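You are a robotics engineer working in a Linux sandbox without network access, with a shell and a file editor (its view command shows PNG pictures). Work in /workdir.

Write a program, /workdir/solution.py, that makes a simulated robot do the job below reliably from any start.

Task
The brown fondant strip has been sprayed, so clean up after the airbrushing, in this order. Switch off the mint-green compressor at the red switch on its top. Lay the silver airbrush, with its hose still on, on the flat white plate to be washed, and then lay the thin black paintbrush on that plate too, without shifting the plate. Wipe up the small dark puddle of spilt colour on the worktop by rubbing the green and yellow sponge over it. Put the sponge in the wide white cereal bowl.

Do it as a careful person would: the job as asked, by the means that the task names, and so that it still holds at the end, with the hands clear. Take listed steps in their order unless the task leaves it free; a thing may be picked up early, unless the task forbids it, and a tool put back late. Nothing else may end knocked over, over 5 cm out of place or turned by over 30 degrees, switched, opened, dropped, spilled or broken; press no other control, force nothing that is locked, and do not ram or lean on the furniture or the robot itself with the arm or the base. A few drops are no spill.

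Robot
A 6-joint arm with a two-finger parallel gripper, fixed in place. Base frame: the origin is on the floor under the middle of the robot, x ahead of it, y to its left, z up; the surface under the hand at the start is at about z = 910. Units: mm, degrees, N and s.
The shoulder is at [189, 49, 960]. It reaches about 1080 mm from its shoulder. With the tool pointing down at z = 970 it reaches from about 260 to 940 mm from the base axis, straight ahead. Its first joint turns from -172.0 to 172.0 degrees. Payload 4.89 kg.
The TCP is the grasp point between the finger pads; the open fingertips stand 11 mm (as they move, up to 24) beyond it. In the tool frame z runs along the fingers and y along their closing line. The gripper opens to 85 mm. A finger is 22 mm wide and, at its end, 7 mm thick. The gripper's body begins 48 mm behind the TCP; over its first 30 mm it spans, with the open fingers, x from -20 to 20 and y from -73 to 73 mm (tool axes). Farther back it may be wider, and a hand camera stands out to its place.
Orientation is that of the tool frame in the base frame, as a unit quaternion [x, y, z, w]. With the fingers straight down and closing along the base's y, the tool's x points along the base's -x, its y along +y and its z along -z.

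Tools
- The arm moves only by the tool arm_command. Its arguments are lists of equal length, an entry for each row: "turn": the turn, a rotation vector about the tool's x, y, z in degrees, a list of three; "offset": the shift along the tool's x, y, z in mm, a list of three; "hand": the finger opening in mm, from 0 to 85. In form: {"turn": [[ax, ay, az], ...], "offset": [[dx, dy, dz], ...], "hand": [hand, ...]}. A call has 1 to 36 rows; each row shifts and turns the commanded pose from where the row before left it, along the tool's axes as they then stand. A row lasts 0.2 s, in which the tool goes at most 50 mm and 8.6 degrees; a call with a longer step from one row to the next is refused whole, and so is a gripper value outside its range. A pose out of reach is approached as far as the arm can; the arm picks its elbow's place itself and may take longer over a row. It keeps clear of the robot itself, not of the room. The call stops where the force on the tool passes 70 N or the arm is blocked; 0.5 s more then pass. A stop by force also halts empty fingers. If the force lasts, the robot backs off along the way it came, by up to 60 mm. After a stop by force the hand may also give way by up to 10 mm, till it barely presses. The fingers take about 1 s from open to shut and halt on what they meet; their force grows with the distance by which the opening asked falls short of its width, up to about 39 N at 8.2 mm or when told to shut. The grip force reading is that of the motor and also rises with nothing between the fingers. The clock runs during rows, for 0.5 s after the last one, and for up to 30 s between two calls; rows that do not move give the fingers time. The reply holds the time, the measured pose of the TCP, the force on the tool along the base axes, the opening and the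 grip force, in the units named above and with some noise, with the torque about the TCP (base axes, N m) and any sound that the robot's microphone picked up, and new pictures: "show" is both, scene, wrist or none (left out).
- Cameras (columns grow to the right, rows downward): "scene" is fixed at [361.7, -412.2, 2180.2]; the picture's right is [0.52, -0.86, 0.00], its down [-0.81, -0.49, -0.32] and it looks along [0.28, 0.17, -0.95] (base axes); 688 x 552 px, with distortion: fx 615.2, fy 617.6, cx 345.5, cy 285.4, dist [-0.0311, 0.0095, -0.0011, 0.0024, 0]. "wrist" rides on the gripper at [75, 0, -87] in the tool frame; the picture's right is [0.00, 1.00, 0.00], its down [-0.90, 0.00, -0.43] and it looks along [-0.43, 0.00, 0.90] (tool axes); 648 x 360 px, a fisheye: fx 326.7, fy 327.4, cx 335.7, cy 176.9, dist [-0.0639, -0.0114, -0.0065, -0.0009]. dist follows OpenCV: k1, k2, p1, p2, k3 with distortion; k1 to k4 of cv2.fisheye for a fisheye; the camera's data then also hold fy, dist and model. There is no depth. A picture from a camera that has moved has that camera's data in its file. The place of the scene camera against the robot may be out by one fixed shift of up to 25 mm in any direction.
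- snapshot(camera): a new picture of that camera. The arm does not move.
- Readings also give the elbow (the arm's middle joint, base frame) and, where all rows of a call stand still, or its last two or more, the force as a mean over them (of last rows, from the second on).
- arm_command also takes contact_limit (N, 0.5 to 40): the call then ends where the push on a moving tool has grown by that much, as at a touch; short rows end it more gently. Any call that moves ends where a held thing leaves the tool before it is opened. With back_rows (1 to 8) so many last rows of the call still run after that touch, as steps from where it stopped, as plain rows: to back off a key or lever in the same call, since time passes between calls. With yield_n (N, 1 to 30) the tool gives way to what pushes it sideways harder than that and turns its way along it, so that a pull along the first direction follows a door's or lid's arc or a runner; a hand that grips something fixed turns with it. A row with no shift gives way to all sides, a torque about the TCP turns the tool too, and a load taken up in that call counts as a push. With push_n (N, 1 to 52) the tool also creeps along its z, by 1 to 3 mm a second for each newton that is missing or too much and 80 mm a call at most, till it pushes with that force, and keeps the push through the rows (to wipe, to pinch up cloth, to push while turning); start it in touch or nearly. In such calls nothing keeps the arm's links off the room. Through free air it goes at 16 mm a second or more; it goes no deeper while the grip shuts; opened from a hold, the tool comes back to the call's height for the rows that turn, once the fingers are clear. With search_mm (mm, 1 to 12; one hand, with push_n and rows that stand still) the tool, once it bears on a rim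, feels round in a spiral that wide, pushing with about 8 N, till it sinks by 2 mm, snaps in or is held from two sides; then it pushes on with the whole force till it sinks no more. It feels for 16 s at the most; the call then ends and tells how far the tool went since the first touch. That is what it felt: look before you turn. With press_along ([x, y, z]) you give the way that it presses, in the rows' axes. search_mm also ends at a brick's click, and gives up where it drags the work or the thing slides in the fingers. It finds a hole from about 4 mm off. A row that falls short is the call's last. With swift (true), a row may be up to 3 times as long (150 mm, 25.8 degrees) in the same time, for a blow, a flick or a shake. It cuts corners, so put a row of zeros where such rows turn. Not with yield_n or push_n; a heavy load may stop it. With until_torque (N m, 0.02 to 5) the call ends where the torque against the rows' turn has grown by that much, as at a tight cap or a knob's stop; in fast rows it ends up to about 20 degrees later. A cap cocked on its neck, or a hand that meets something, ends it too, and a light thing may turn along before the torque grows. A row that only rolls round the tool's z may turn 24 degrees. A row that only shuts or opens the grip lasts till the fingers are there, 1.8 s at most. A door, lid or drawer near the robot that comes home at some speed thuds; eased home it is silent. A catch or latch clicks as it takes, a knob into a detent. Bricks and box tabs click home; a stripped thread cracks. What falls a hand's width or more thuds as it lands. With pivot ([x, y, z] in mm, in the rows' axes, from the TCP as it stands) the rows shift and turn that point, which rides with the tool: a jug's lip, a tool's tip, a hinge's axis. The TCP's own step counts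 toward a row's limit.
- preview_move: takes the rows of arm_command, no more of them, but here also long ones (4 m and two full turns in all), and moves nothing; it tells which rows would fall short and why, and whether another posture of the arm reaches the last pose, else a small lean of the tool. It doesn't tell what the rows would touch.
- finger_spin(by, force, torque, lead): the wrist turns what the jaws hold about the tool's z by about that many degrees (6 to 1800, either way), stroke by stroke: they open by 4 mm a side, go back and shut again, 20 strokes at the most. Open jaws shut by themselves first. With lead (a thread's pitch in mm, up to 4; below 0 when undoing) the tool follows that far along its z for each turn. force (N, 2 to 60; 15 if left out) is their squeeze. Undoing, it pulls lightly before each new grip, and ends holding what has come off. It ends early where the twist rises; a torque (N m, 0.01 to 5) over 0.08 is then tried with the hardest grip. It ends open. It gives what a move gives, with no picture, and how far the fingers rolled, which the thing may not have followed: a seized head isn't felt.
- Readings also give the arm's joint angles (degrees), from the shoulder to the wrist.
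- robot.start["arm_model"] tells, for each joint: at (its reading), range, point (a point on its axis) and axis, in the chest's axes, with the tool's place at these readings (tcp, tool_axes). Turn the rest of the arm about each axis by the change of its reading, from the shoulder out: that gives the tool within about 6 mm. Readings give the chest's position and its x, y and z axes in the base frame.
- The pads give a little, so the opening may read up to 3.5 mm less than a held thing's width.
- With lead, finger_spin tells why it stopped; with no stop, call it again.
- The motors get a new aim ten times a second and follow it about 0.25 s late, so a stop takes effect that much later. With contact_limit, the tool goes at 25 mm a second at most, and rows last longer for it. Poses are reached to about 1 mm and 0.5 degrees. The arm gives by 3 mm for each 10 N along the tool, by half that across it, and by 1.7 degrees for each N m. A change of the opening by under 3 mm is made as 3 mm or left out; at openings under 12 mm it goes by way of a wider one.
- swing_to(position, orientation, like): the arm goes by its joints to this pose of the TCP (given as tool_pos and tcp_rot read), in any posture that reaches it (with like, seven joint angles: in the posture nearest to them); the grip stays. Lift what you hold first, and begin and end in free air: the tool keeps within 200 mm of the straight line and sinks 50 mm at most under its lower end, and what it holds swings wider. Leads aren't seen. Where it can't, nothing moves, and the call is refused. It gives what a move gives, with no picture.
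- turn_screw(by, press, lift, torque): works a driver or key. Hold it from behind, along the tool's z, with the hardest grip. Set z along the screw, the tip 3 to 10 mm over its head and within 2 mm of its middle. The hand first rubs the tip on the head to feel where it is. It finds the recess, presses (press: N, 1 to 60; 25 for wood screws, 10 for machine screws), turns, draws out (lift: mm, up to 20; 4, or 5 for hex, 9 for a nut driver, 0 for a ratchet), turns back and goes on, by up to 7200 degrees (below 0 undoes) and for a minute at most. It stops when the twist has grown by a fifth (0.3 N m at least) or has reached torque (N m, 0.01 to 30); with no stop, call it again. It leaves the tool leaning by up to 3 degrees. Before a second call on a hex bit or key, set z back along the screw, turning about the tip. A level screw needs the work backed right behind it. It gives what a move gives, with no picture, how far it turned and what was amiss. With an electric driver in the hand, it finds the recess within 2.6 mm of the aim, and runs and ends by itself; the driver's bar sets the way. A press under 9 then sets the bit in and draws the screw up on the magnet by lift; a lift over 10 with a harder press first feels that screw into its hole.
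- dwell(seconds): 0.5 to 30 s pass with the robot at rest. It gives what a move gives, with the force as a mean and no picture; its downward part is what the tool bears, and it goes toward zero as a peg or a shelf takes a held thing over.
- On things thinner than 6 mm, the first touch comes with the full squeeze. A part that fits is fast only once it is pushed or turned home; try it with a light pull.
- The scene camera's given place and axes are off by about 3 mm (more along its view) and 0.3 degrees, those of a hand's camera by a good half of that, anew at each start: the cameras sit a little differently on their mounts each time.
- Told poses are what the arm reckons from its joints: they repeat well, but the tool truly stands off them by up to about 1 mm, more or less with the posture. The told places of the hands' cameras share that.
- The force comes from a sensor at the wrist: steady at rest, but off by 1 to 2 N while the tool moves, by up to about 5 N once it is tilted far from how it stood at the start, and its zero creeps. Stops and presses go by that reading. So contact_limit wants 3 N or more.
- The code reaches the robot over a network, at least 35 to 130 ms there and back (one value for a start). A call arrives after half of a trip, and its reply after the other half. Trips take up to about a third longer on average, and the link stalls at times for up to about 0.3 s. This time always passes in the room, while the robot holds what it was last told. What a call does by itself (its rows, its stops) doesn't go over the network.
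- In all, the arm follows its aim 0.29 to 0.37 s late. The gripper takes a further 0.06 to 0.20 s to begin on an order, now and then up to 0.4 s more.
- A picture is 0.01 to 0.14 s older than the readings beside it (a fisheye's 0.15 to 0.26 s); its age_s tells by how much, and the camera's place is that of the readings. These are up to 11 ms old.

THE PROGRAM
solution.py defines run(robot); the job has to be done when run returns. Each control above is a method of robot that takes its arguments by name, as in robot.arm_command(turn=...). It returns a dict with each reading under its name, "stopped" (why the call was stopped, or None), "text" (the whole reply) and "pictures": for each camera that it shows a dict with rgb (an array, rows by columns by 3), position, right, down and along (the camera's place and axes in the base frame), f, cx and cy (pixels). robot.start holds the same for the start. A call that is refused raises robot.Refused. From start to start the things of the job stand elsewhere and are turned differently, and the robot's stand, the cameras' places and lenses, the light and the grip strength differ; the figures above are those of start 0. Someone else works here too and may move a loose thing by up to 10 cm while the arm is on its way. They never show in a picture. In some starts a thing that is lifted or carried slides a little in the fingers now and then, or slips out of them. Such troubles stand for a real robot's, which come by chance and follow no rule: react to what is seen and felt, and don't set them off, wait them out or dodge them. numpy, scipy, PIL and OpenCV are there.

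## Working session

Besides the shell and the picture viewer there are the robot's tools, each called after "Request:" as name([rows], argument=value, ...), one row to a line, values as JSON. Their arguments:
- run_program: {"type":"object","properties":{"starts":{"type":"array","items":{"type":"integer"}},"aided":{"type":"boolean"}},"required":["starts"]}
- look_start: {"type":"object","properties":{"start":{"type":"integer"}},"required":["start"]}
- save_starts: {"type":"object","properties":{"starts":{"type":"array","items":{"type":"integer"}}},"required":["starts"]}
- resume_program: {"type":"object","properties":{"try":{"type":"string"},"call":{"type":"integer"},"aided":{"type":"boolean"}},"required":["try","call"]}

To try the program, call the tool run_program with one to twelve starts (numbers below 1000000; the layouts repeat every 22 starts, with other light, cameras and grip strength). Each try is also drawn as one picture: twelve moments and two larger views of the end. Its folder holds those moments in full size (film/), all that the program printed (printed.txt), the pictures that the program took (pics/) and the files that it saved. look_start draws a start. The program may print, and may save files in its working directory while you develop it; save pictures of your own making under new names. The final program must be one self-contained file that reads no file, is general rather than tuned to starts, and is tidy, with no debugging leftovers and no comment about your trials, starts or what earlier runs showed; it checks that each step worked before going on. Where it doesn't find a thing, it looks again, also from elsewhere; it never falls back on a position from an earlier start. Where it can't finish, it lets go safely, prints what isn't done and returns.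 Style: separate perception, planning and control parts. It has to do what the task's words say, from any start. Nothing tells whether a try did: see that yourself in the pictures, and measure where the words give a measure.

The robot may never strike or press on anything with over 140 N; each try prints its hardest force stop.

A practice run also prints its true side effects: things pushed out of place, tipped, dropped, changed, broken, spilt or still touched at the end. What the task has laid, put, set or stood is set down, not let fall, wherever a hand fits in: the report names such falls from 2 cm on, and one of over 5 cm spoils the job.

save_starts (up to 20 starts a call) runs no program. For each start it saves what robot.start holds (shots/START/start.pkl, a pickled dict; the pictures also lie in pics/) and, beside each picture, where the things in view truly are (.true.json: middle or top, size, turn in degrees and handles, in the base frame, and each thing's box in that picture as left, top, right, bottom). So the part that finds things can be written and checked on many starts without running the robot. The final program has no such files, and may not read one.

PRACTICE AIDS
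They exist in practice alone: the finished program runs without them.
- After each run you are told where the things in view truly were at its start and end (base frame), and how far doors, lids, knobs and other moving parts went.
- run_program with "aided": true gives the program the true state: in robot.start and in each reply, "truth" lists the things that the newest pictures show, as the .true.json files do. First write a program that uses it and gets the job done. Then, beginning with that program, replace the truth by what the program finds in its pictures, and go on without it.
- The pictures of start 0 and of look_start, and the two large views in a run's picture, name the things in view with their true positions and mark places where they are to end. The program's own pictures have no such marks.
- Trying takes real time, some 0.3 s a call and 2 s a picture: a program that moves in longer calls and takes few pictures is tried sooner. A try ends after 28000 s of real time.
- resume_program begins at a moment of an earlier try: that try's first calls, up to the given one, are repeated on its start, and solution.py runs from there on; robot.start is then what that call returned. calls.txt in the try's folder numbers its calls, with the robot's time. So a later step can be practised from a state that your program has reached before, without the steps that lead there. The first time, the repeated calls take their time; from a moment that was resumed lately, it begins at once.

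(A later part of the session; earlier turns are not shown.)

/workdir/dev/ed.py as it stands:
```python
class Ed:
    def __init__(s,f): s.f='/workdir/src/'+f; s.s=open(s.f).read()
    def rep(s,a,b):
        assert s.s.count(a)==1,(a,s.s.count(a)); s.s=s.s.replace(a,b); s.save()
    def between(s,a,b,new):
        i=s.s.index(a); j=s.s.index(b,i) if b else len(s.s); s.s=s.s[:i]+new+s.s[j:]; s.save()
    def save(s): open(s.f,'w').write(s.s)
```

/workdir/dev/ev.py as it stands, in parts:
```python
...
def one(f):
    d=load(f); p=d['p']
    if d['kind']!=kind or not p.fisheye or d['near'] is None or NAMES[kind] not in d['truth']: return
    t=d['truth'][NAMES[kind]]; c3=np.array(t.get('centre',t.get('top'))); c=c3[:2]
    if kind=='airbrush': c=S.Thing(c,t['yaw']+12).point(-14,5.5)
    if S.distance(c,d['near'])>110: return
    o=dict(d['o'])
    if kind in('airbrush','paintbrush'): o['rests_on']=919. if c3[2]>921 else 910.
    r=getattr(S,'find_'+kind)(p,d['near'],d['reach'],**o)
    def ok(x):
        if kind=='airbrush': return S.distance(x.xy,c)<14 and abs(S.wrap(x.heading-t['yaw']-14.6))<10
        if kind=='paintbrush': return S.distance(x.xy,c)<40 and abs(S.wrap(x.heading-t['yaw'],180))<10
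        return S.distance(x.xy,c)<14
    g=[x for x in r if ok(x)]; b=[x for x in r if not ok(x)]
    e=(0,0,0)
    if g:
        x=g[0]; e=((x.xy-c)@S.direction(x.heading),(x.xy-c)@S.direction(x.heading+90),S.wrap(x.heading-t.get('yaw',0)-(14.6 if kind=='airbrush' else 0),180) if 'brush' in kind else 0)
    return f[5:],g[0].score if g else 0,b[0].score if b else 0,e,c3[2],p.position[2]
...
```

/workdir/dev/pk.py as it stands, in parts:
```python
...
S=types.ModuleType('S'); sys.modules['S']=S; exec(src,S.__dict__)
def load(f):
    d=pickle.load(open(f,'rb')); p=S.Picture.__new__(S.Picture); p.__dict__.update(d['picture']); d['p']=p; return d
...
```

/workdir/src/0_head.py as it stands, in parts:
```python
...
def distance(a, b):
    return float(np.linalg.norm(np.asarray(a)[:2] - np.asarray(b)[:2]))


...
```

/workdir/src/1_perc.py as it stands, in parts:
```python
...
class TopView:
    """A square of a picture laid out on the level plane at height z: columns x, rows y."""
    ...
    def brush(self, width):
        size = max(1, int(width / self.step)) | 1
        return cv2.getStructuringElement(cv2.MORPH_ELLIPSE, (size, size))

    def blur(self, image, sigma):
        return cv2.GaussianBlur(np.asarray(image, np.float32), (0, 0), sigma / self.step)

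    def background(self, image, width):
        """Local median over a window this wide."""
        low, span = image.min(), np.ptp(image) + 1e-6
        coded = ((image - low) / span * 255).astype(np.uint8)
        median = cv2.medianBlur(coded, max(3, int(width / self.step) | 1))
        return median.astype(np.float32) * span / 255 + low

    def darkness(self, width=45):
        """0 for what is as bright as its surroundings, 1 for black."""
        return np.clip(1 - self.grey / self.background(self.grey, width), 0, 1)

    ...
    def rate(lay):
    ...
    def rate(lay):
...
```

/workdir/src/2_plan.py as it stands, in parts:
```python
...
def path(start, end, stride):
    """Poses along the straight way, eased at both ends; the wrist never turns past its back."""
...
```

View /workdir/view/a.png

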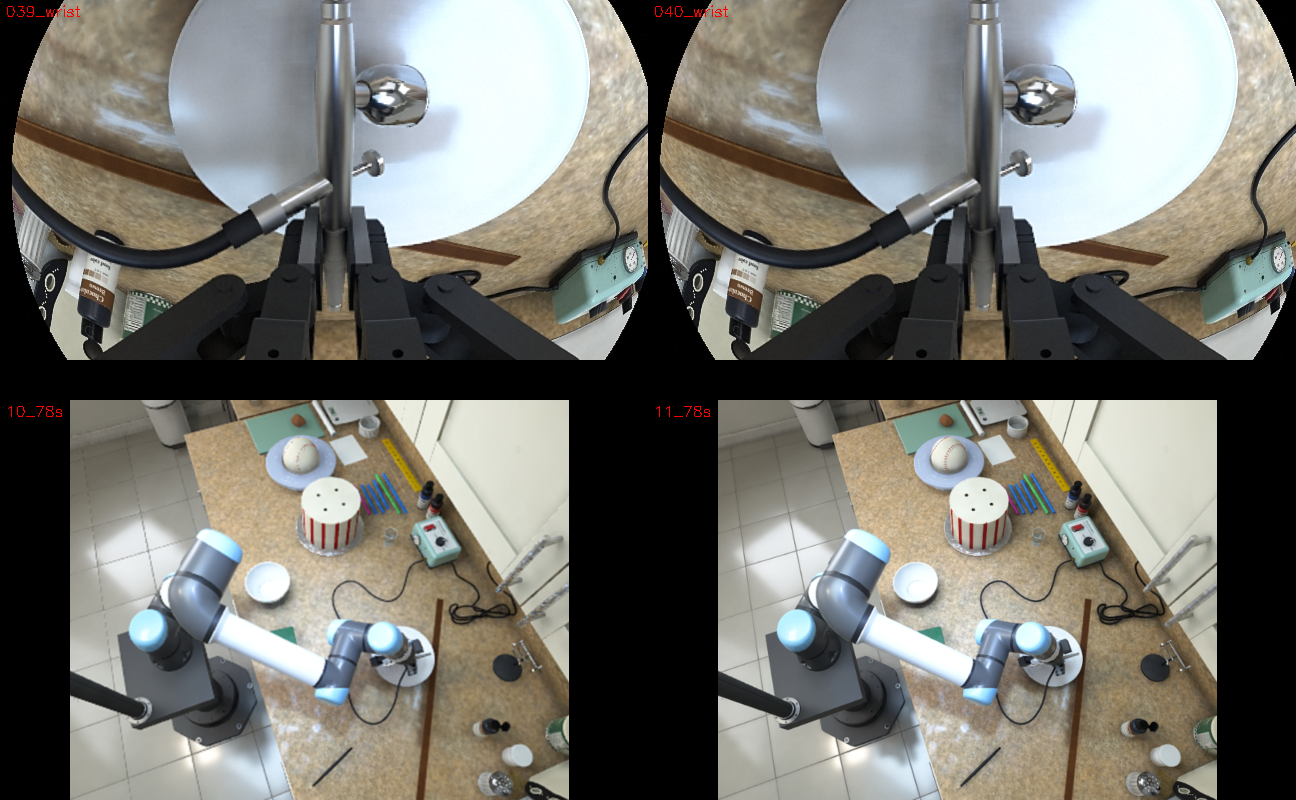

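```bash
cd /workdir; cat > /tmp/d2.py <<'EOF'
import sys; sys.path.insert(0,'dev')
from pk import *
ims=[]
for f in sys.argv[1:]:
    d=load('runs/'+f); p=d['p']; t=d['truth']['airbrush']['centre']
    v=view=S.TopView(p,t[:2],110,t[2],1.0); im=np.dstack([v.blue,v.green,v.red]).clip(0,255).astype(np.uint8)
    g=lambda x: cv2.cvtColor((x*255).clip(0,255).astype(np.uint8),cv2.COLOR_GRAY2BGR)
    dark, backdrop = view.darkness(), view.background(view.coolness, 45)
    on_white = np.clip((backdrop + 0.14) / 0.1, 0, 1)
    cooler = (view.coolness - backdrop) / np.maximum(-0.5 * backdrop, 0.1)
    duller = np.maximum((backdrop - view.coolness) / 0.1, (dark - 0.1) / 0.3)
    not_hose = np.clip((0.78 - view.blur(dark, 1.5)) / 0.2, 0, 1)
    metal = view.blur(np.clip((1 - on_white) * cooler + on_white * duller, 0, 1) * not_hose * view.seen, 2.0)
    ims.append(np.vstack([im,g((v.coolness+.6)/.8),g(metal),g(view.blur(np.clip(dark / 0.55, 0, 1), 1.5))]))
cv2.imwrite('view/a.png',np.hstack(ims))
EOF
python3 /tmp/d2.py 011_start8/f017.pkl 011_start8/f018.pkl 011_start8/f019.pkl 011_start8/f020.pkl 011_start8/f014.pkl 011_start9/f017.pkl
```

```text
(no output)
```

View /workdir/view/a.png

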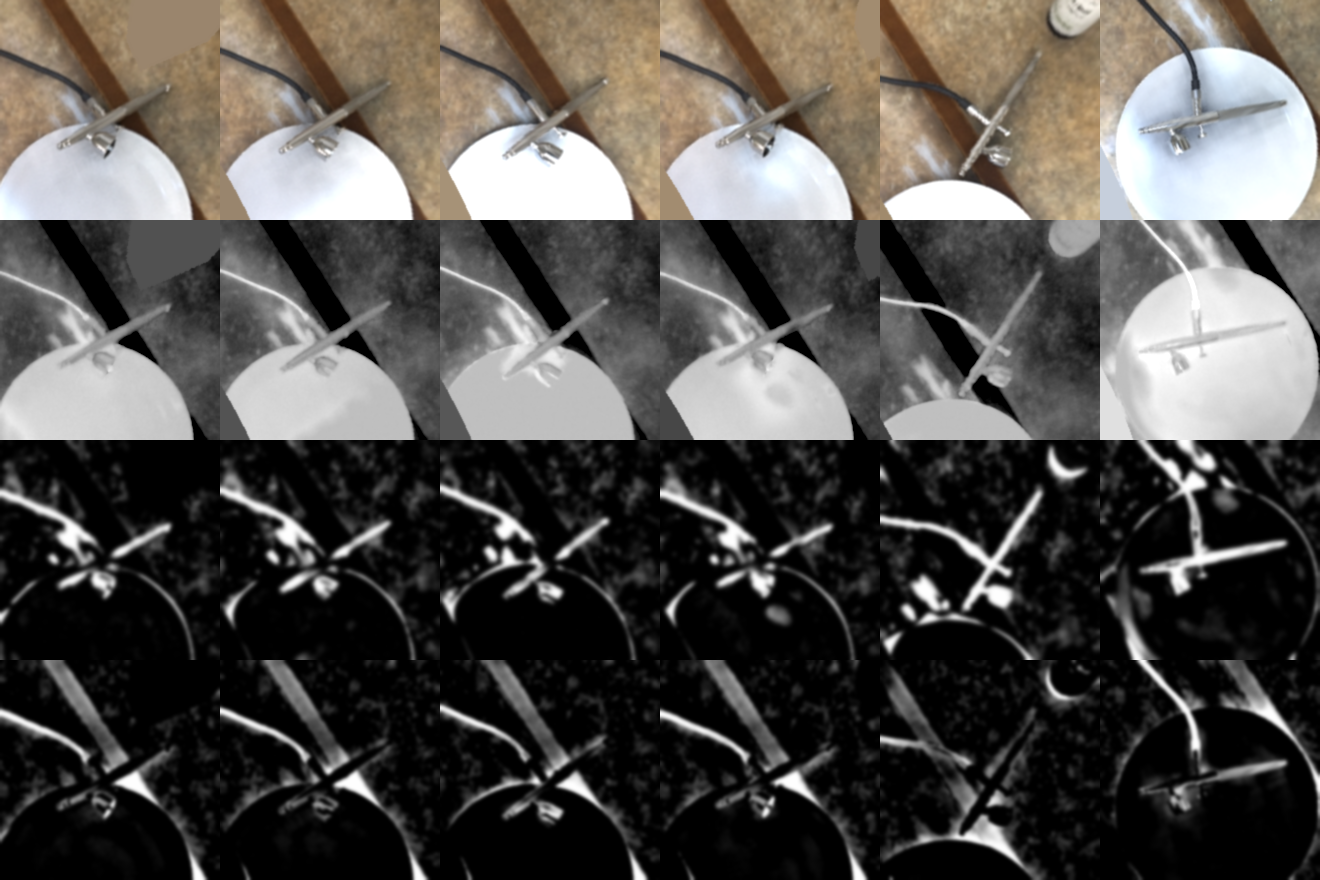

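```bash
cd /workdir; python3 - <<'EOF'
s=open('dev/ev.py').read()
s=s.replace("o['rests_on']=919. if c3[2]>921 else 910.","o['rests_on']=min(max(c3[2]-7,910),922)")
s=s.replace("if d['kind']!=kind or","if not(d['kind']==kind or d['kind']=='plate' and kind=='airbrush' and p.position[2]>1150) or")
s=s.replace("if S.distance(c,d['near'])>110: return","if S.distance(c,d['near'])>125 or c3[2]>945 and 'brush' in kind: return")
open('dev/ev.py','w').write(s)
EOF
python3 dev/ev.py airbrush 3 '01[1]*' 007_start[23]  006*; cat > /tmp/e8.py <<'EOF'
import sys; sys.path.insert(0,'dev')
from ed import Ed
e=Ed('1_perc.py')
e.between('    not_hose = np.clip','    def rate(lay)','''    broad = view.background(np.maximum(view.coolness, np.minimum(view.background(view.coolness, 130), -0.4)), 21)
    at_rim = np.minimum((view.coolness - cv2.erode(broad, view.brush(45)) - 0.06) / 0.12,
                        (cv2.dilate(broad, view.brush(45)) - view.coolness - 0.03) / 0.08)
    at_rim = cv2.morphologyEx(at_rim, cv2.MORPH_OPEN, view.brush(4)) * (cv2.dilate(on_white, view.brush(45)) > 0.9)
    not_hose = np.clip((0.78 - view.blur(dark, 1.5)) / 0.2, 0, 1)
    metal = np.maximum((1 - on_white) * cooler + on_white * duller, at_rim)
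    metal = view.blur(np.clip(metal, 0, 1) * not_hose * view.seen, 2.0)
    black = view.blur(np.clip(dark / 0.55, 0, 1), 1.5)

''')
EOF
python3 /tmp/e8.py; python3 dev/ev.py airbrush 12 '01[1]*' 007_start[23]  006*
```

```text
96 true pct [0.   0.   0.   0.6  0.82] false max [0.33 0.39 0.44] err mean/sd [ 3.2  3.2 -0.1] [2.1 1.1 0.7]
011_start8/f054.pkl 0.00 0.35 [0 0 0] 930.0 1242
011_start8/f082.pkl 0.00 0.35 [0 0 0] 930.0 1242
011_start8/f046.pkl 0.00 0.33 [0 0 0] 930.0 1198
96 true pct [0.   0.   0.   0.59 0.82] false max [0.36 0.4  0.5 ] err mean/sd [ 3.1  3.2 -0.6] [2.5 1.5 2.1]
011_start8/f076.pkl 0.00 0.42 [0 0 0] 930.0 1198
011_start8/f034.pkl 0.00 0.40 [0 0 0] 930.0 1198
011_start8/f048.pkl 0.00 0.39 [0 0 0] 930.0 1198
011_start8/f017.pkl 0.00 0.39 [0 0 0] 930.0 1210
011_start8/f020.pkl 0.00 0.39 [0 0 0] 930.0 1199
011_start8/f024.pkl 0.00 0.38 [0 0 0] 930.0 1335
011_start8/f066.pkl 0.00 0.37 [0 0 0] 930.0 1334
011_start8/f026.pkl 0.00 0.37 [0 0 0] 930.0 1242
011_start8/f045.pkl 0.00 0.37 [0 0 0] 930.0 1211
011_start8/f062.pkl 0.00 0.37 [0 0 0] 930.0 1198
011_start8/f059.pkl 0.00 0.37 [0 0 0] 930.0 1210
011_start8/f082.pkl 0.00 0.36 [0 0 0] 930.0 1242
```

```bash
cd /workdir; ls; wc -l src/*; cat src/0_head.py; cat src/1_perc.py
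```

```text
__pycache__
dev
pics
runs
shots
solution.py
src
start0
view
   84 src/0_head.py
  490 src/1_perc.py
  224 src/2_plan.py
  102 src/3_ctrl.py
  389 src/4_job.py
 1289 total
"""Clean up after airbrushing.

Switches the compressor off, lays the airbrush and the paintbrush on the plate,
wipes the puddle with the sponge and puts the sponge in the bowl.

Parts: geometry, perception (pictures -> places), planning (places -> hand poses),
control (hand poses -> robot calls) and the job that ties them together.
Units are mm, degrees, N and s; places are in the base frame.
"""
from contextlib import contextmanager, suppress
from dataclasses import dataclass, replace

import cv2
import numpy as np
from scipy.spatial.transform import Rotation
from scipy.stats import siegelslopes

# The things of the job. Places on a thing are (along, across) in its own axes.
WORKTOP = 910.0
WORK_RANGE = 1260.0
ROCKER_TOP = WORKTOP + 88
ROCKER_TO_DIAL = np.array([5.0, -67.0])
ROCKER_TO_LAMP, LAMP_HEIGHT = np.array([-43.0, -58.6]), WORKTOP + 57
PLATE_RADIUS, PLATE_FLOOR, PLATE_RIM = 101.5, WORKTOP + 9, WORKTOP + 20
BOWL_RADIUS, BOWL_RIM, BOWL_SEAT = 75.5, WORKTOP + 68, WORKTOP + 24
AIRBRUSH_ENDS, AIRBRUSH_MIDDLE, AIRBRUSH_GRIP = (-60.0, 86.0), 13.0, 23.0
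PAINTBRUSH_ENDS, PAINTBRUSH_HANDLE = (-85.0, 85.0), 155.0
SPONGE_SIZE = (90.0, 60.0, 32.0)

# The hand and the way it handles them.
FINGER_WIDTH = 22.0
CAMERA_PLACE, CAMERA_TILT = np.array([75.0, 0.0, -87.0]), 25.4
FULL_OPENING, SLIM_OPENING = 85.0, 28.0
SPONGE_SQUEEZE, SPONGE_CLEARANCE = 46.0, 12.0
SPONGE_LEVEL = WORKTOP + 33  # of the TCP while the held sponge lies on the worktop
CARRY_HEIGHT = 45.0
CLEAR_HEIGHT = WORKTOP + 215  # the hand passes over the cakes and bottles from here up


# ======================================================================================
# Geometry
# ======================================================================================

def direction(heading):
    """Level unit vector (x, y) for a heading."""
    return np.array([np.cos(np.radians(heading)), np.sin(np.radians(heading))])


def heading_of(vector):
    return float(np.degrees(np.arctan2(vector[1], vector[0])))


def wrap(angle, period=360.0):
    return (angle + period / 2) % period - period / 2


def distance(a, b):
    return float(np.linalg.norm(np.asarray(a)[:2] - np.asarray(b)[:2]))


def fingertip_length(opening):
    """How far the fingertips stand beyond the TCP at this opening."""
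    return 24.0 - 13.0 * (np.clip(opening, 0, 85) / 85.0) ** 2.4


@dataclass
class Thing:
    """A thing seen from above. `side` is +1 or -1 for the two ways a flat shape can lie."""
    xy: np.ndarray
    heading: float = 0.0
    score: float = 1.0
    side: int = 1
    outline: np.ndarray = None

    def point(self, along, across=0.0):
        return (self.xy + along * direction(self.heading)
                + self.side * across * direction(self.heading + 90))

    def agrees(self, other, along, across):
        """Whether another sighting has the thing in the same place, within these margins."""
        offset = other.xy - self.xy
        return (abs(offset @ direction(self.heading)) < along and abs(offset @ direction(self.heading + 90)) < across
                and abs(wrap(other.heading - self.heading, 180)) < 10)


# ======================================================================================
# Perception
# ======================================================================================

class Picture:
    """A picture with its camera model. `shift` corrects the told place of the camera."""

    def __init__(self, data, shift=(0, 0, 0)):
        self.rgb = np.ascontiguousarray(data["rgb"])
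        self.position = np.array(data["position"], float) + shift
        self.axes = np.array([data["right"], data["down"], data["along"]], float)
        self.focal = np.array([data["f"], data.get("fy", data["f"])])
        self.centre = np.array([data["cx"], data["cy"]])
        self.dist = np.array(data.get("dist", np.zeros(5)), float)
        self.fisheye = data.get("model") == "fisheye"
        self.clear = np.full(self.rgb.shape[:2], 255, np.uint8)

    def project(self, points):
        """Pixels of points; those outside the lens's field land far outside the picture."""
        x, y, z = np.moveaxis((points - self.position) @ self.axes.T, -1, 0)
        k, radius = self.dist, np.hypot(x, y) + 1e-9
        angle = np.arctan2(radius, z)
        if self.fisheye:
            scale = angle * np.polyval([k[3], k[2], k[1], k[0], 1], angle ** 2) / radius
            u, v = x * scale, y * scale
        else:
            x, y = x / np.maximum(z, 1), y / np.maximum(z, 1)
            r2 = x * x + y * y
            scale = np.polyval([k[4], k[1], k[0], 1], r2)
            u = x * scale + 2 * k[2] * x * y + k[3] * (r2 + 2 * x * x)
            v = y * scale + 2 * k[3] * x * y + k[2] * (r2 + 2 * y * y)
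        pixels = np.stack([u, v], -1) * self.focal + self.centre
        pixels[angle > 1.02] = -1e4
        return pixels.astype(np.float32)

    def hide(self, corners):
        """Mark what lies behind the convex body with these corners as not seen."""
        blend = np.linspace(0, 1, 7)[:, None, None, None]
        pixels = self.project((corners[:, None] * blend + corners[None] * (1 - blend)).reshape(-1, 3))
        pixels = pixels[pixels[:, 0] > -9e3]
        if len(pixels) > 2:
            cv2.fillConvexPoly(self.clear, cv2.convexHull(pixels.astype(np.int32)), 0)


def sample(image, pixels):
    """Values of a one-channel image at (column, row) positions of any array shape."""
    flat = np.asarray(pixels, np.float32).reshape(-1, 2)
    padded = np.resize(flat, (-(-len(flat) // 1024), 1024, 2))
    values = cv2.remap(image, padded, None, cv2.INTER_LINEAR)
    return values.ravel()[:len(flat)].reshape(np.shape(pixels)[:-1])


def tool_to_base(reading, points):
    return Rotation.from_quat(reading["tcp_rot"]).apply(points) + reading["tool_pos"]


def wrist_picture(reading, shift, holds_sponge):
    """The hand camera's picture with the hand's own parts hidden; `shift` is in the tool's axes."""
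    picture = Picture(reading["pictures"]["wrist"], Rotation.from_quat(reading["tcp_rot"]).apply(shift))
    inner, tip = reading["opening"] / 2, fingertip_length(reading["opening"])
    pad = [(x, y, z) for x in (-12, 13) for y, z in
           ((inner - 1.5, tip), (inner + 10, tip), (inner + 20, tip - 22), (inner - 1.5, tip - 45))]
    links = [(x, y, z) for x in (-20, 20) for y, z in
             ((inner - 3, tip - 42), (inner + 24, tip - 32), (72, -48), (inner / 2, -62), (66, -62))]
    for body in (pad, links):
        for side in (1, -1):
            picture.hide(tool_to_base(reading, np.array(body) * (1, side, 1)))
    if holds_sponge:
        block = [(x, y, z) for x in (-48, 48) for y in (-32, 32) for z in (2, tip + SPONGE_CLEARANCE)]
        picture.hide(tool_to_base(reading, np.array(block)))
    return picture


def scene_picture(reading, links):
    """The fixed camera's picture with the arm's links (start, end, radius) hidden."""
    picture = Picture(reading["pictures"]["scene"])
    ball = np.array([(x, y, z) for x in (-1, 0, 1) for y in (-1, 0, 1) for z in (-1, 0, 1) if x or y or z])
    ball = ball / np.linalg.norm(ball, axis=1, keepdims=True)
    for start, end, radius in links:
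        picture.hide(np.r_[start + ball * radius, end + ball * radius])
    return picture


def wrist_camera_shift(reading):
    """How far the hand camera sits off its told place, from where it shows the open pads.

    The shift is in the tool's axes; it is None if the pads do not stand out.
    """
    picture = Picture(reading["pictures"]["wrist"])
    level = cv2.GaussianBlur(np.log(picture.rgb[..., 0].astype(np.float32) + 10), (0, 0), 0.8)
    inner, tip = reading["opening"] / 2 + 0.5, fingertip_length(reading["opening"]) - 1
    front, back, outer = 10.2, -11.8, inner + 6.5
    edges = [((front, inner + 1, tip), (front, outer - 1, tip), (0.4, 0, 0.4)),
             ((front - 2, inner, tip), (back + 2, inner, tip), (0, -0.5, 0)),
             ((back, inner, tip - 3), (back, inner, tip - 25), (0, -0.5, 0)),
             ((front, outer, tip - 2), (front, outer, tip - 9), (0, 0.5, 0))]
    pairs = np.concatenate([np.linspace(a, b, 8)[:, None] + np.outer((1, -1), out) for a, b, out in edges])
    pairs = np.concatenate([pairs, pairs * (1, -1, 1)])
    grid = np.stack(np.meshgrid(*[np.arange(-7, 8.0)] * 3), -1).reshape(-1, 3)
    shift = np.zeros(3)
    for size in (1.0, 0.15):
        shifts = shift + grid * size
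        points = tool_to_base(reading, (pairs[None] - shifts[:, None, None]).reshape(-1, 3))
        values = sample(level, picture.project(points)).reshape(len(shifts), -1, 2)
        contrast = np.tanh((values[..., 0] - values[..., 1]) / 0.6).mean(axis=1)
        shift = shifts[contrast.argmax()]
    return shift if contrast.max() > 0.3 else None


class TopView:
    """A square of a picture laid out on the level plane at height z: columns x, rows y."""

    def __init__(self, picture, middle, reach, z, step):
        self.step, self.z, self.eye = step, z, picture.position
        self.origin = np.asarray(middle, float)[:2] - reach
        ticks = np.arange(0, 2 * reach, step)
        x, y = np.meshgrid(self.origin[0] + ticks, self.origin[1] + ticks)
        pixels = picture.project(np.dstack([x, y, np.full_like(x, z)]))
        self.seen = cv2.remap(picture.clear, pixels, None, cv2.INTER_LINEAR) == 255
        self.seen &= np.hypot(x, y) < WORK_RANGE
        rgb = cv2.remap(picture.rgb, pixels, None, cv2.INTER_LINEAR).astype(np.float32)
        if self.seen.any():
            rgb[~self.seen] = np.median(rgb[self.seen], axis=0)
        self.red, self.green, self.blue = cv2.split(cv2.GaussianBlur(rgb, (0, 0), 0.7) + 6)
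        self.grey = (self.red + self.green + self.blue) / 3
        self.coolness = np.log(self.blue / self.red)

    def at(self, image, places):
        return sample(np.asarray(image, np.float32), (places - self.origin) / self.step)

    def place(self, pixels):
        return self.origin + np.asarray(pixels, float) * self.step

    def places(self, mask):
        return self.place(np.argwhere(mask)[:, ::-1])

    def brush(self, width):
        size = max(1, int(width / self.step)) | 1
        return cv2.getStructuringElement(cv2.MORPH_ELLIPSE, (size, size))

    def blur(self, image, sigma):
        return cv2.GaussianBlur(np.asarray(image, np.float32), (0, 0), sigma / self.step)

    def background(self, image, width):
        """Local median over a window this wide."""
        low, span = image.min(), np.ptp(image) + 1e-6
        coded = ((image - low) / span * 255).astype(np.uint8)
        median = cv2.medianBlur(coded, max(3, int(width / self.step) | 1))
        return median.astype(np.float32) * span / 255 + low

    def darkness(self, width=45):
        """0 for what is as bright as its surroundings, 1 for black."""
        return np.clip(1 - self.grey / self.background(self.grey, width), 0, 1)

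    def is_red(self):
        return (self.red > 1.9 * self.green) & (self.red > 1.7 * self.blue) & (self.green < 1.3 * self.blue)

    def is_mint(self):
        return (self.green > 1.14 * self.red) & (self.blue > 1.05 * self.red) & (self.blue < 1.12 * self.green)

    def is_worktop(self):
        """The speckled tan surface, also where the lamp's glare pales it."""
        speckle = self.blur(np.minimum(np.abs(self.grey / self.blur(self.grey, 8) - 1), 0.04), 8)
        tan = (self.red > 0.98 * self.green) & (self.red > self.blue) & (self.red < 1.45 * self.green)
        return tan & ((self.coolness < -0.25) | (speckle > 0.014)) & self.seen

    def blobs(self, mask, least_area, most_area):
        """Outlines (as places) and areas of the connected parts of a mask."""
        contours, _ = cv2.findContours((mask & self.seen).astype(np.uint8), cv2.RETR_EXTERNAL,
                                       cv2.CHAIN_APPROX_NONE)
        for contour in contours:
            area = (cv2.contourArea(contour) + len(contour) / 2) * self.step ** 2
            if least_area <= area <= most_area:
                yield self.place(contour[:, 0]), area


def ring(radius, count=72):
    return radius * direction(np.arange(count) * 360 / count).T


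def rectangle(outline):
    """Middle, length, width and long heading of the smallest rectangle round an outline."""
    middle, (a, b), angle = cv2.minAreaRect(outline.astype(np.float32))
    return np.array(middle), max(a, b), min(a, b), angle if a >= b else angle + 90


def centroid(outline):
    moments = cv2.moments(outline.astype(np.float32))
    return np.array([moments["m10"], moments["m01"]]) / moments["m00"]


def best_first(things):
    return sorted(things, key=lambda thing: -thing.score)


def find_switch(picture, middle, reach):
    """The red rocker beside the black dial in a mint frame; it heads from OFF to ON."""
    view = TopView(picture, middle, reach, ROCKER_TOP, 0.6 if reach < 150 else 1.5)
    mint, dark, found = view.is_mint(), view.darkness(70), []
    for outline, _ in view.blobs(view.is_red(), 150, 900):
        rocker = centroid(outline)
        headings = np.arange(0, 360, 2.0)
        offset = np.linalg.norm(ROCKER_TO_DIAL) * direction(headings + heading_of(ROCKER_TO_DIAL)).T
        dial = view.at(view.blur(dark * ~view.is_red(), 7), rocker + offset)
        frame = np.array([[-36, across] for across in range(20, -110, -8)]
                         + [[along, 30] for along in range(-30, 30, 8)], float)
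        framed = np.array([
            view.at(cv2.dilate(mint.astype(np.uint8), view.brush(14)),
                    np.array([Thing(rocker, heading).point(*spot) for spot in frame])).mean()
            if value > 0.2 and value >= dial[(i + np.arange(-8, 9)) % len(dial)].max() else 0
            for i, (heading, value) in enumerate(zip(headings, dial))])
        best = int(np.argmax(framed * dial))
        if framed[best] > 0.6:
            found.append(Thing(rocker, wrap(headings[best]), framed[best] * dial[best]))
    return best_first(found)


def find_discs(view, radius):
    """White round things of this radius, scored by the share of the rim that shows."""
    level = view.blur(np.clip(view.coolness, -0.5, 0) + 0.4 * np.log(view.blue), 1.5)
    slope = np.stack(np.gradient(level, view.step)[::-1], -1)
    seen = cv2.erode(view.seen.astype(np.uint8), view.brush(7)).astype(np.float32)
    edges = slope / np.maximum(np.linalg.norm(slope, axis=-1, keepdims=True), 0.03) * seen[..., None]
    half = int(radius / view.step) + 6
    offsets = np.dstack(np.meshgrid(*[np.arange(-half, half + 1) * view.step] * 2))
    length = np.linalg.norm(offsets, axis=-1) + 1e-6
    band = np.exp(-0.5 * ((length - radius) / 2.5) ** 2)
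    votes = sum(cv2.filter2D(edges[..., i], -1, -band * offsets[..., i] / length / band.sum(),
                             borderType=cv2.BORDER_CONSTANT) for i in range(2))
    peaks = (votes == cv2.dilate(votes, np.ones((15, 15)))) & (votes > 0.1)
    spokes, found = ring(1.0, 120), []
    for middle in view.places(peaks)[np.argsort(-votes[peaks])[:8]]:
        growth = 0.0
        for window in (9.0, 6.0, 4.0, 4.0):
            radii = radius + growth + np.arange(-window, window + 0.1, 0.5)
            places = middle + spokes[:, None] * radii[:, None]
            fall = -(view.at(slope[..., 0], places) * spokes[:, :1] + view.at(slope[..., 1], places) * spokes[:, 1:])
            peak = fall.argmax(axis=1)
            shown = view.at(seen, middle + radius * spokes) > 0.9
            rim = shown & (fall.max(axis=1) > 0.014) & (peak > 0) & (peak < len(radii) - 1)
            if rim.sum() < 30:
                break
            excess, weights = radii[peak] - radius, rim.astype(float)
            for _ in range(6):
                move = np.linalg.lstsq(spokes * weights[:, None], (excess - growth) * weights, rcond=None)[0]
                growth = np.clip(np.median((excess - spokes @ move)[rim]), -3, 3)
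                misfit = excess - spokes @ move - growth
                weights = rim / np.hypot(1, misfit / 1.5)
            middle = middle + move
        else:
            sharp = rim & (np.abs(misfit) < 2.2)
            inside = view.at(view.coolness, middle + 0.87 * radius * spokes[sharp])
            if sharp.sum() > max(28, 0.55 * shown.sum()) and np.median(inside) > -0.16:
                found.append(Thing(middle, score=sharp.sum() / len(spokes)))
    return best_first(found)


def away_from_red(view, discs, radius):
    """Leave out the round tops of things with red stripes or seams."""
    red = view.is_red()
    return [disc for disc in discs
            if view.at(red, disc.xy + np.concatenate([ring(radius * part, 180) for part in (0.5, 0.8, 1.08)])).mean() < 0.015]


def find_plate(picture, middle, reach):
    view = TopView(picture, middle, reach + PLATE_RADIUS, PLATE_RIM, 1.5 if reach < 300 else 2.5)
    return away_from_red(view, find_discs(view, PLATE_RADIUS), PLATE_RADIUS)


def find_bowl(picture, middle, reach):
    view = TopView(picture, middle, reach + BOWL_RADIUS, BOWL_RIM, 1.5 if reach < 300 else 2.5)
    return away_from_red(view, find_discs(view, BOWL_RADIUS), BOWL_RADIUS)


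def find_sponge(picture, middle, reach, rests_on=WORKTOP):
    """A green block of the sponge's size; failing that, a green and yellow one."""
    length, width, height = SPONGE_SIZE
    view = TopView(picture, middle, reach + 60, rests_on + height - 3, 1.0 if reach < 300 else 2.0)
    green = (view.green > 1.4 * view.red) & (view.green > 1.04 * view.blue)
    yellow = (view.green > 0.76 * view.red) & (view.green < 1.4 * view.red) & (view.green > 1.85 * view.blue)
    found = []
    for mask, weight in ((green, 1.0), (green | yellow, 0.5)):
        mask = cv2.morphologyEx(mask.astype(np.uint8), cv2.MORPH_CLOSE, view.brush(5))
        mask = cv2.morphologyEx(mask, cv2.MORPH_OPEN, view.brush(9)) > 0
        for outline, area in view.blobs(mask, 0.7 * length * width, 1.6 * length * width):
            centre, long, short, heading = rectangle(outline)
            misfit = abs(long - length) + abs(short - width)
            if misfit < 28 and area > 0.85 * long * short:
                found.append(Thing(centre, heading, weight * (1 - misfit / 60), outline=outline))
    return best_first(found)


def find_puddle(picture, middle, reach, least_area=1200):
    """A dark purplish patch on the open worktop. Shadows are warmer and the hose is blacker."""
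    view = TopView(picture, middle, reach + 60, WORKTOP, 1.0 if reach < 300 else 2.0)
    dark = 1 - view.grey / view.background(view.grey, 170)
    cool = view.blur(view.coolness - view.background(view.coolness, 170), 1.5)
    purple = view.blur(np.log(view.red * view.blue / view.green ** 2), 2)
    purple -= view.background(np.clip(purple, -0.3, 0.3), 170)
    black = cv2.dilate((view.darkness(30) > 0.55).astype(np.uint8), view.brush(7)) > 0
    stain = ((dark > 0.17) | (purple > 0.08)) & (dark > -0.1) & (cool > -0.04) & (purple > 0.01) & ~black
    mask = cv2.morphologyEx(stain.astype(np.uint8), cv2.MORPH_OPEN, view.brush(4))
    mask = cv2.morphologyEx(mask, cv2.MORPH_CLOSE, view.brush(12))
    mask = cv2.morphologyEx(mask, cv2.MORPH_OPEN, view.brush(np.sqrt(least_area) / 2)) > 0
    worktop, found = view.is_worktop(), []
    plain = (np.abs(dark) < 0.25) & (np.abs(purple) < 0.07) & (np.abs(cool) < 0.22) & view.seen
    for outline, area in view.blobs(mask, least_area, 5200):
        centre, long, short, heading = rectangle(outline)
        inside = centre + (outline - centre) * 0.75
        around = centre + np.concatenate([ring(long / 2 + gap) for gap in (8, 18, 28)])
        shown = max(view.at(view.seen, around).sum(), 0.6 * len(around))
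        tint = np.clip(np.median(view.at(purple, inside)) / 0.05, 0, 1)
        score = (view.at(plain, around).sum() / shown) ** 2 * tint * min(1.0, area / (1.5 * least_area))
        if (long < 120 and short > 0.35 * long and 0.13 < np.median(view.at(dark, inside)) < 0.62
                and view.at(worktop, around).sum() > 0.3 * shown and score > 0.35):
            found.append(Thing(centre, heading, score, outline=outline))
    return best_first(found)


def spots(along, across):
    """A grid of places in a shape's own axes."""
    return np.array([(a, b) for a in np.atleast_1d(along) for b in np.atleast_1d(across)], float)


def fit_shape(rate, seeds, turns, sides, least):
    """Poses of a flat shape that rate best, sought from seed places and then refined.

    `rate(lay)` scores many poses at once; `lay(spots)` gives the places of spots for each pose.
    """
    def scores(poses, side):
        ahead = direction(poses[:, 2]).T[:, None]
        left = side * direction(poses[:, 2] + 90).T[:, None]
        return rate(lambda local: poses[:, None, :2] + ahead * local[:, :1] + left * local[:, 1:])

    tried = []
    for side in sides if len(seeds) else ():
        table = np.array([scores(np.c_[seeds, np.full(len(seeds), turn)], side) for turn in turns])
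        tried += [(table[:, i].max(), np.r_[seeds[i], turns[table[:, i].argmax()]], side)
                  for i in np.argsort(-table.max(axis=0))[:150]]
    nudges = np.stack(np.meshgrid(*[(-2, -1, 0, 1, 2)] * 3), -1).reshape(-1, 3)
    found, starts = [], []
    for _, pose, side in sorted(tried, key=lambda entry: -entry[0]):
        if len(starts) < 10 and all(distance(pose, other) > 15 for other in starts):
            starts.append(pose)
            for size in (2.0, 2.0, 1.0, 1.0, 0.5, 0.25):
                rated = scores(pose + nudges * size, side)
                pose = pose + nudges[rated.argmax()] * size
            if rated.max() > least:
                found.append(Thing(pose[:2], wrap(pose[2]), float(rated.max()), side))
    return best_first(found)


def seed_places(view, mask, spacing, most):
    stride = max(1, round(spacing / view.step))
    places = view.origin + np.argwhere((mask & view.seen)[::stride, ::stride])[:, ::-1] * stride * view.step
    return places[::len(places) // most + 1]


def find_airbrush(picture, middle, reach, rests_on=WORKTOP):
    """The airbrush by its barrel, colour cup and air valve with the black hose end.

    Its place is where the valve meets the barrel, it heads from nozzle to tail, and its
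    side is that of the cup.
    """
    view = TopView(picture, middle, reach + 90, rests_on + 6, 1.0 if reach < 300 else 2.0)
    dark, backdrop = view.darkness(), view.background(view.coolness, 45)
    on_white = np.clip((backdrop + 0.14) / 0.1, 0, 1)
    cooler = (view.coolness - backdrop) / np.maximum(-0.5 * backdrop, 0.1)
    duller = np.maximum((backdrop - view.coolness) / 0.1, (dark - 0.1) / 0.3)
    broad = view.background(np.maximum(view.coolness, np.minimum(view.background(view.coolness, 130), -0.4)), 21)
    at_rim = np.minimum((view.coolness - cv2.erode(broad, view.brush(45)) - 0.06) / 0.12,
                        (cv2.dilate(broad, view.brush(45)) - view.coolness - 0.03) / 0.08)
    at_rim = cv2.morphologyEx(at_rim, cv2.MORPH_OPEN, view.brush(4)) * (cv2.dilate(on_white, view.brush(45)) > 0.9)
    not_hose = np.clip((0.78 - view.blur(dark, 1.5)) / 0.2, 0, 1)
    metal = np.maximum((1 - on_white) * cooler + on_white * duller, at_rim)
    metal = view.blur(np.clip(metal, 0, 1) * not_hose * view.seen, 2.0)
    black = view.blur(np.clip(dark / 0.55, 0, 1), 1.5)

    def rate(lay):
        def mean(image, along, across):
            return view.at(image, lay(spots(along, across))).mean(axis=1)

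        def bar(along):
            return mean(metal, along, (-2, 2)) - (mean(metal, along, -13) + mean(metal, along, 13)) / 2

        valve = (-13, -19, -25)
        parts = np.array([
            bar((-50, -42)), bar((14, 24, 34)), bar((45, 58, 70)),
            mean(metal, (-1.5, 1.5), valve) - mean(metal, (-13, 13), valve),
            mean(metal, (-29, -20), (19, 27)) - mean(metal, (-44, 14), (19, 27)),
            mean(black, 2, (-37, -43)) - mean(black, (-12, 16), (-37, -43))])
        return 0.7 * parts.mean(axis=0) + 0.3 * parts.min(axis=0)

    near_hose = cv2.dilate((black > 0.6).astype(np.uint8), view.brush(95)) > 0
    seeds = seed_places(view, (view.blur(metal, 4) > 0.45) & near_hose, 4, 7000)
    return fit_shape(rate, seeds, np.arange(0, 360, 7.5), (1, -1), 0.3)


def find_paintbrush(picture, middle, reach, rests_on=WORKTOP):
    """A straight black line of the handle's length that, unlike the hose, ends at both ends."""
    view = TopView(picture, middle, reach + 100, rests_on + 4, 1.0 if reach < 300 else 2.0)
    not_brown = view.coolness > np.minimum(view.background(view.coolness, 45) - 0.12, -0.35)
    dark = np.clip(view.darkness() / 0.65, 0, 1) * not_brown * view.seen
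    black, ends = view.blur(dark, 1.5), view.blur(dark > 0.55, 1.0)
    _, labels, boxes, _ = cv2.connectedComponentsWithStats((dark > 0.5).astype(np.uint8))
    alone = (np.hypot(boxes[:, 2], boxes[:, 3]) * view.step < 195)[labels]
    ground = view.blur(view.is_worktop() | (rests_on > WORKTOP) & (view.grey > 110), 4)
    unseen = view.blur(~view.seen, 2)

    def rate(lay):
        line = np.linspace(-64, 64, 11)
        core = view.at(black, lay(spots(line, 0)))
        flanks = [view.at(black, lay(spots(line, across))) for across in (-11, 11)]
        ridge = core - np.minimum(*flanks) / 2 - (flanks[0] + flanks[1]) / 4
        beyond = [np.maximum(view.at(ends, lay(spots(end, np.arange(-12, 13, 3)))).max(axis=1),
                             view.at(unseen, lay(spots(end, 0)))[:, 0] / 2) for end in (-96, 96)]
        tips = view.at(black, lay(spots((-82, -77, -72, 72, 77, 82), 0)))
        balance = np.abs(tips[:, :3].mean(axis=1) - tips[:, 3:].mean(axis=1))
        sides = [lay(spots(line[::2], (across, 1.6 * across))) for across in (-16, 16)]
        lies_clear = np.minimum(1, 2 * np.minimum(*[view.at(ground, side).mean(axis=1) for side in sides]))
        hues = [np.median(view.at(view.coolness, side), axis=1) for side in sides]
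        lies_clear *= np.clip(1.4 - np.abs(hues[0] - hues[1]) / 0.25, 0.3, 1)
        return lies_clear * (0.6 * ridge.mean(axis=1) + 0.4 * core.min(axis=1) - 0.1 * balance
                             - 0.5 * np.minimum(*beyond) - 0.15 * np.maximum(*beyond)
                             + 0.15 * view.at(alone, lay(spots(0, (-1, 1)))).min(axis=1))

    seeds = seed_places(view, black > 0.5, 3, 7000)
    lines = fit_shape(rate, seeds, np.arange(0, 180, 3.0), (1,), 0.35)
    return best_first(study_paintbrush(picture, line, view.z) for line in lines)


def study_paintbrush(picture, line, z):
    """Rate a line by how straight and thick it is, and centre it, heading to the bristles."""
    image = picture.rgb.mean(axis=2, dtype=np.float32) + 6

    def grey(along, across):
        places = line.xy + spots(along, across) @ (direction(line.heading), direction(line.heading + 90))
        return sample(image, picture.project(np.c_[places, np.full(len(places), z)])).reshape(np.size(along), -1) + 1

    def fall(end, way):
        return np.log(grey(end + way * np.arange(2, 8), 0).mean() / grey(end - way * np.arange(2, 8), 0).mean())

    def tip(end, way):
        levels = np.log(grey(end + way * np.arange(3, 28), (-4, -1, 0, 1, 4)))
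        odd = np.abs(levels[:, 1:4] - levels[:, [0, 4]].mean(axis=1, keepdims=True)).max(axis=1)
        return np.minimum(odd[:12], 0.3).mean() - np.minimum(odd[15:], 0.3).mean()

    half = PAINTBRUSH_HANDLE / 2
    middle = max(np.arange(-24, 24.5), key=lambda shift: fall(shift + half, 1) + fall(shift - half, -1))
    along, across = np.arange(-70, 71, 5.0), np.arange(-12, 12.1, 0.75)
    cuts = grey(middle + along, across)
    dark = np.clip(1.6 - 2 * cuts / cuts[:, np.abs(across) > 9].mean(axis=1, keepdims=True), 0, 1) * (np.abs(across) < 9)
    width = 0.75 * np.median(dark[np.abs(along) < 30].sum(axis=1))
    course = dark @ across / (dark.sum(axis=1) + 1e-6)
    wobble = np.median(np.abs(course - np.polyval(siegelslopes(course, along), along)))
    likeness = np.clip((width - 5.5) / 1.5, 0, 1) * np.clip((0.7 - wobble) / 0.4, 0, 1)
    way = np.tanh((tip(middle + half, 1) - tip(middle - half, -1)) / 0.05)
    return Thing(line.point(middle + way * (PAINTBRUSH_ENDS[1] - half)), wrap(line.heading + 180 * (way < 0)),
                 float(line.score + likeness) / 2)


def lamp_glow(picture, switch):
    """How many times brighter than the mint case the pilot lamp's place is; None if unseen."""
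    face = np.array([np.r_[switch.point(*(ROCKER_TO_LAMP + (0, across))), LAMP_HEIGHT + up]
                     for across in np.arange(-12, 12.5) for up in np.arange(-12, 12.5)])
    pixels = picture.project(face)
    if sample(picture.clear.astype(np.float32), pixels).mean() < 230:
        return None
    green = sample(picture.rgb[..., 1].astype(np.float32), pixels)
    return float(np.percentile(green, 99) / np.median(green))


def sponge_at_fingers(picture, reading):
    """Whether the sponge's green shows between the fingertips."""
    between = tool_to_base(reading, np.array([(x, y, 18) for x in (-8, 0) for y in range(-24, 25, 4)]))
    red, green, blue = (sample(channel.astype(np.float32), picture.project(between))
                        for channel in cv2.split(picture.rgb))
    return np.mean((green > 1.4 * red) & (green > blue)) > 0.4


def free_grip(picture, brush, rests_on):
    """The place along the paintbrush, nearest its middle, where no hose lies beside it."""
    view = TopView(picture, brush.xy, 120, rests_on + 4, 1.0)
    black = view.darkness() > 0.5

    def cost(along):
        beside = [brush.point(along + a, b) for a in range(-16, 17, 2) for b in range(-24, 25, 2) if abs(b) > 8]
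        return view.at(black, np.array(beside)).mean() + abs(along) / 1500
    return min(range(-36, 37, 6), key=cost)
```

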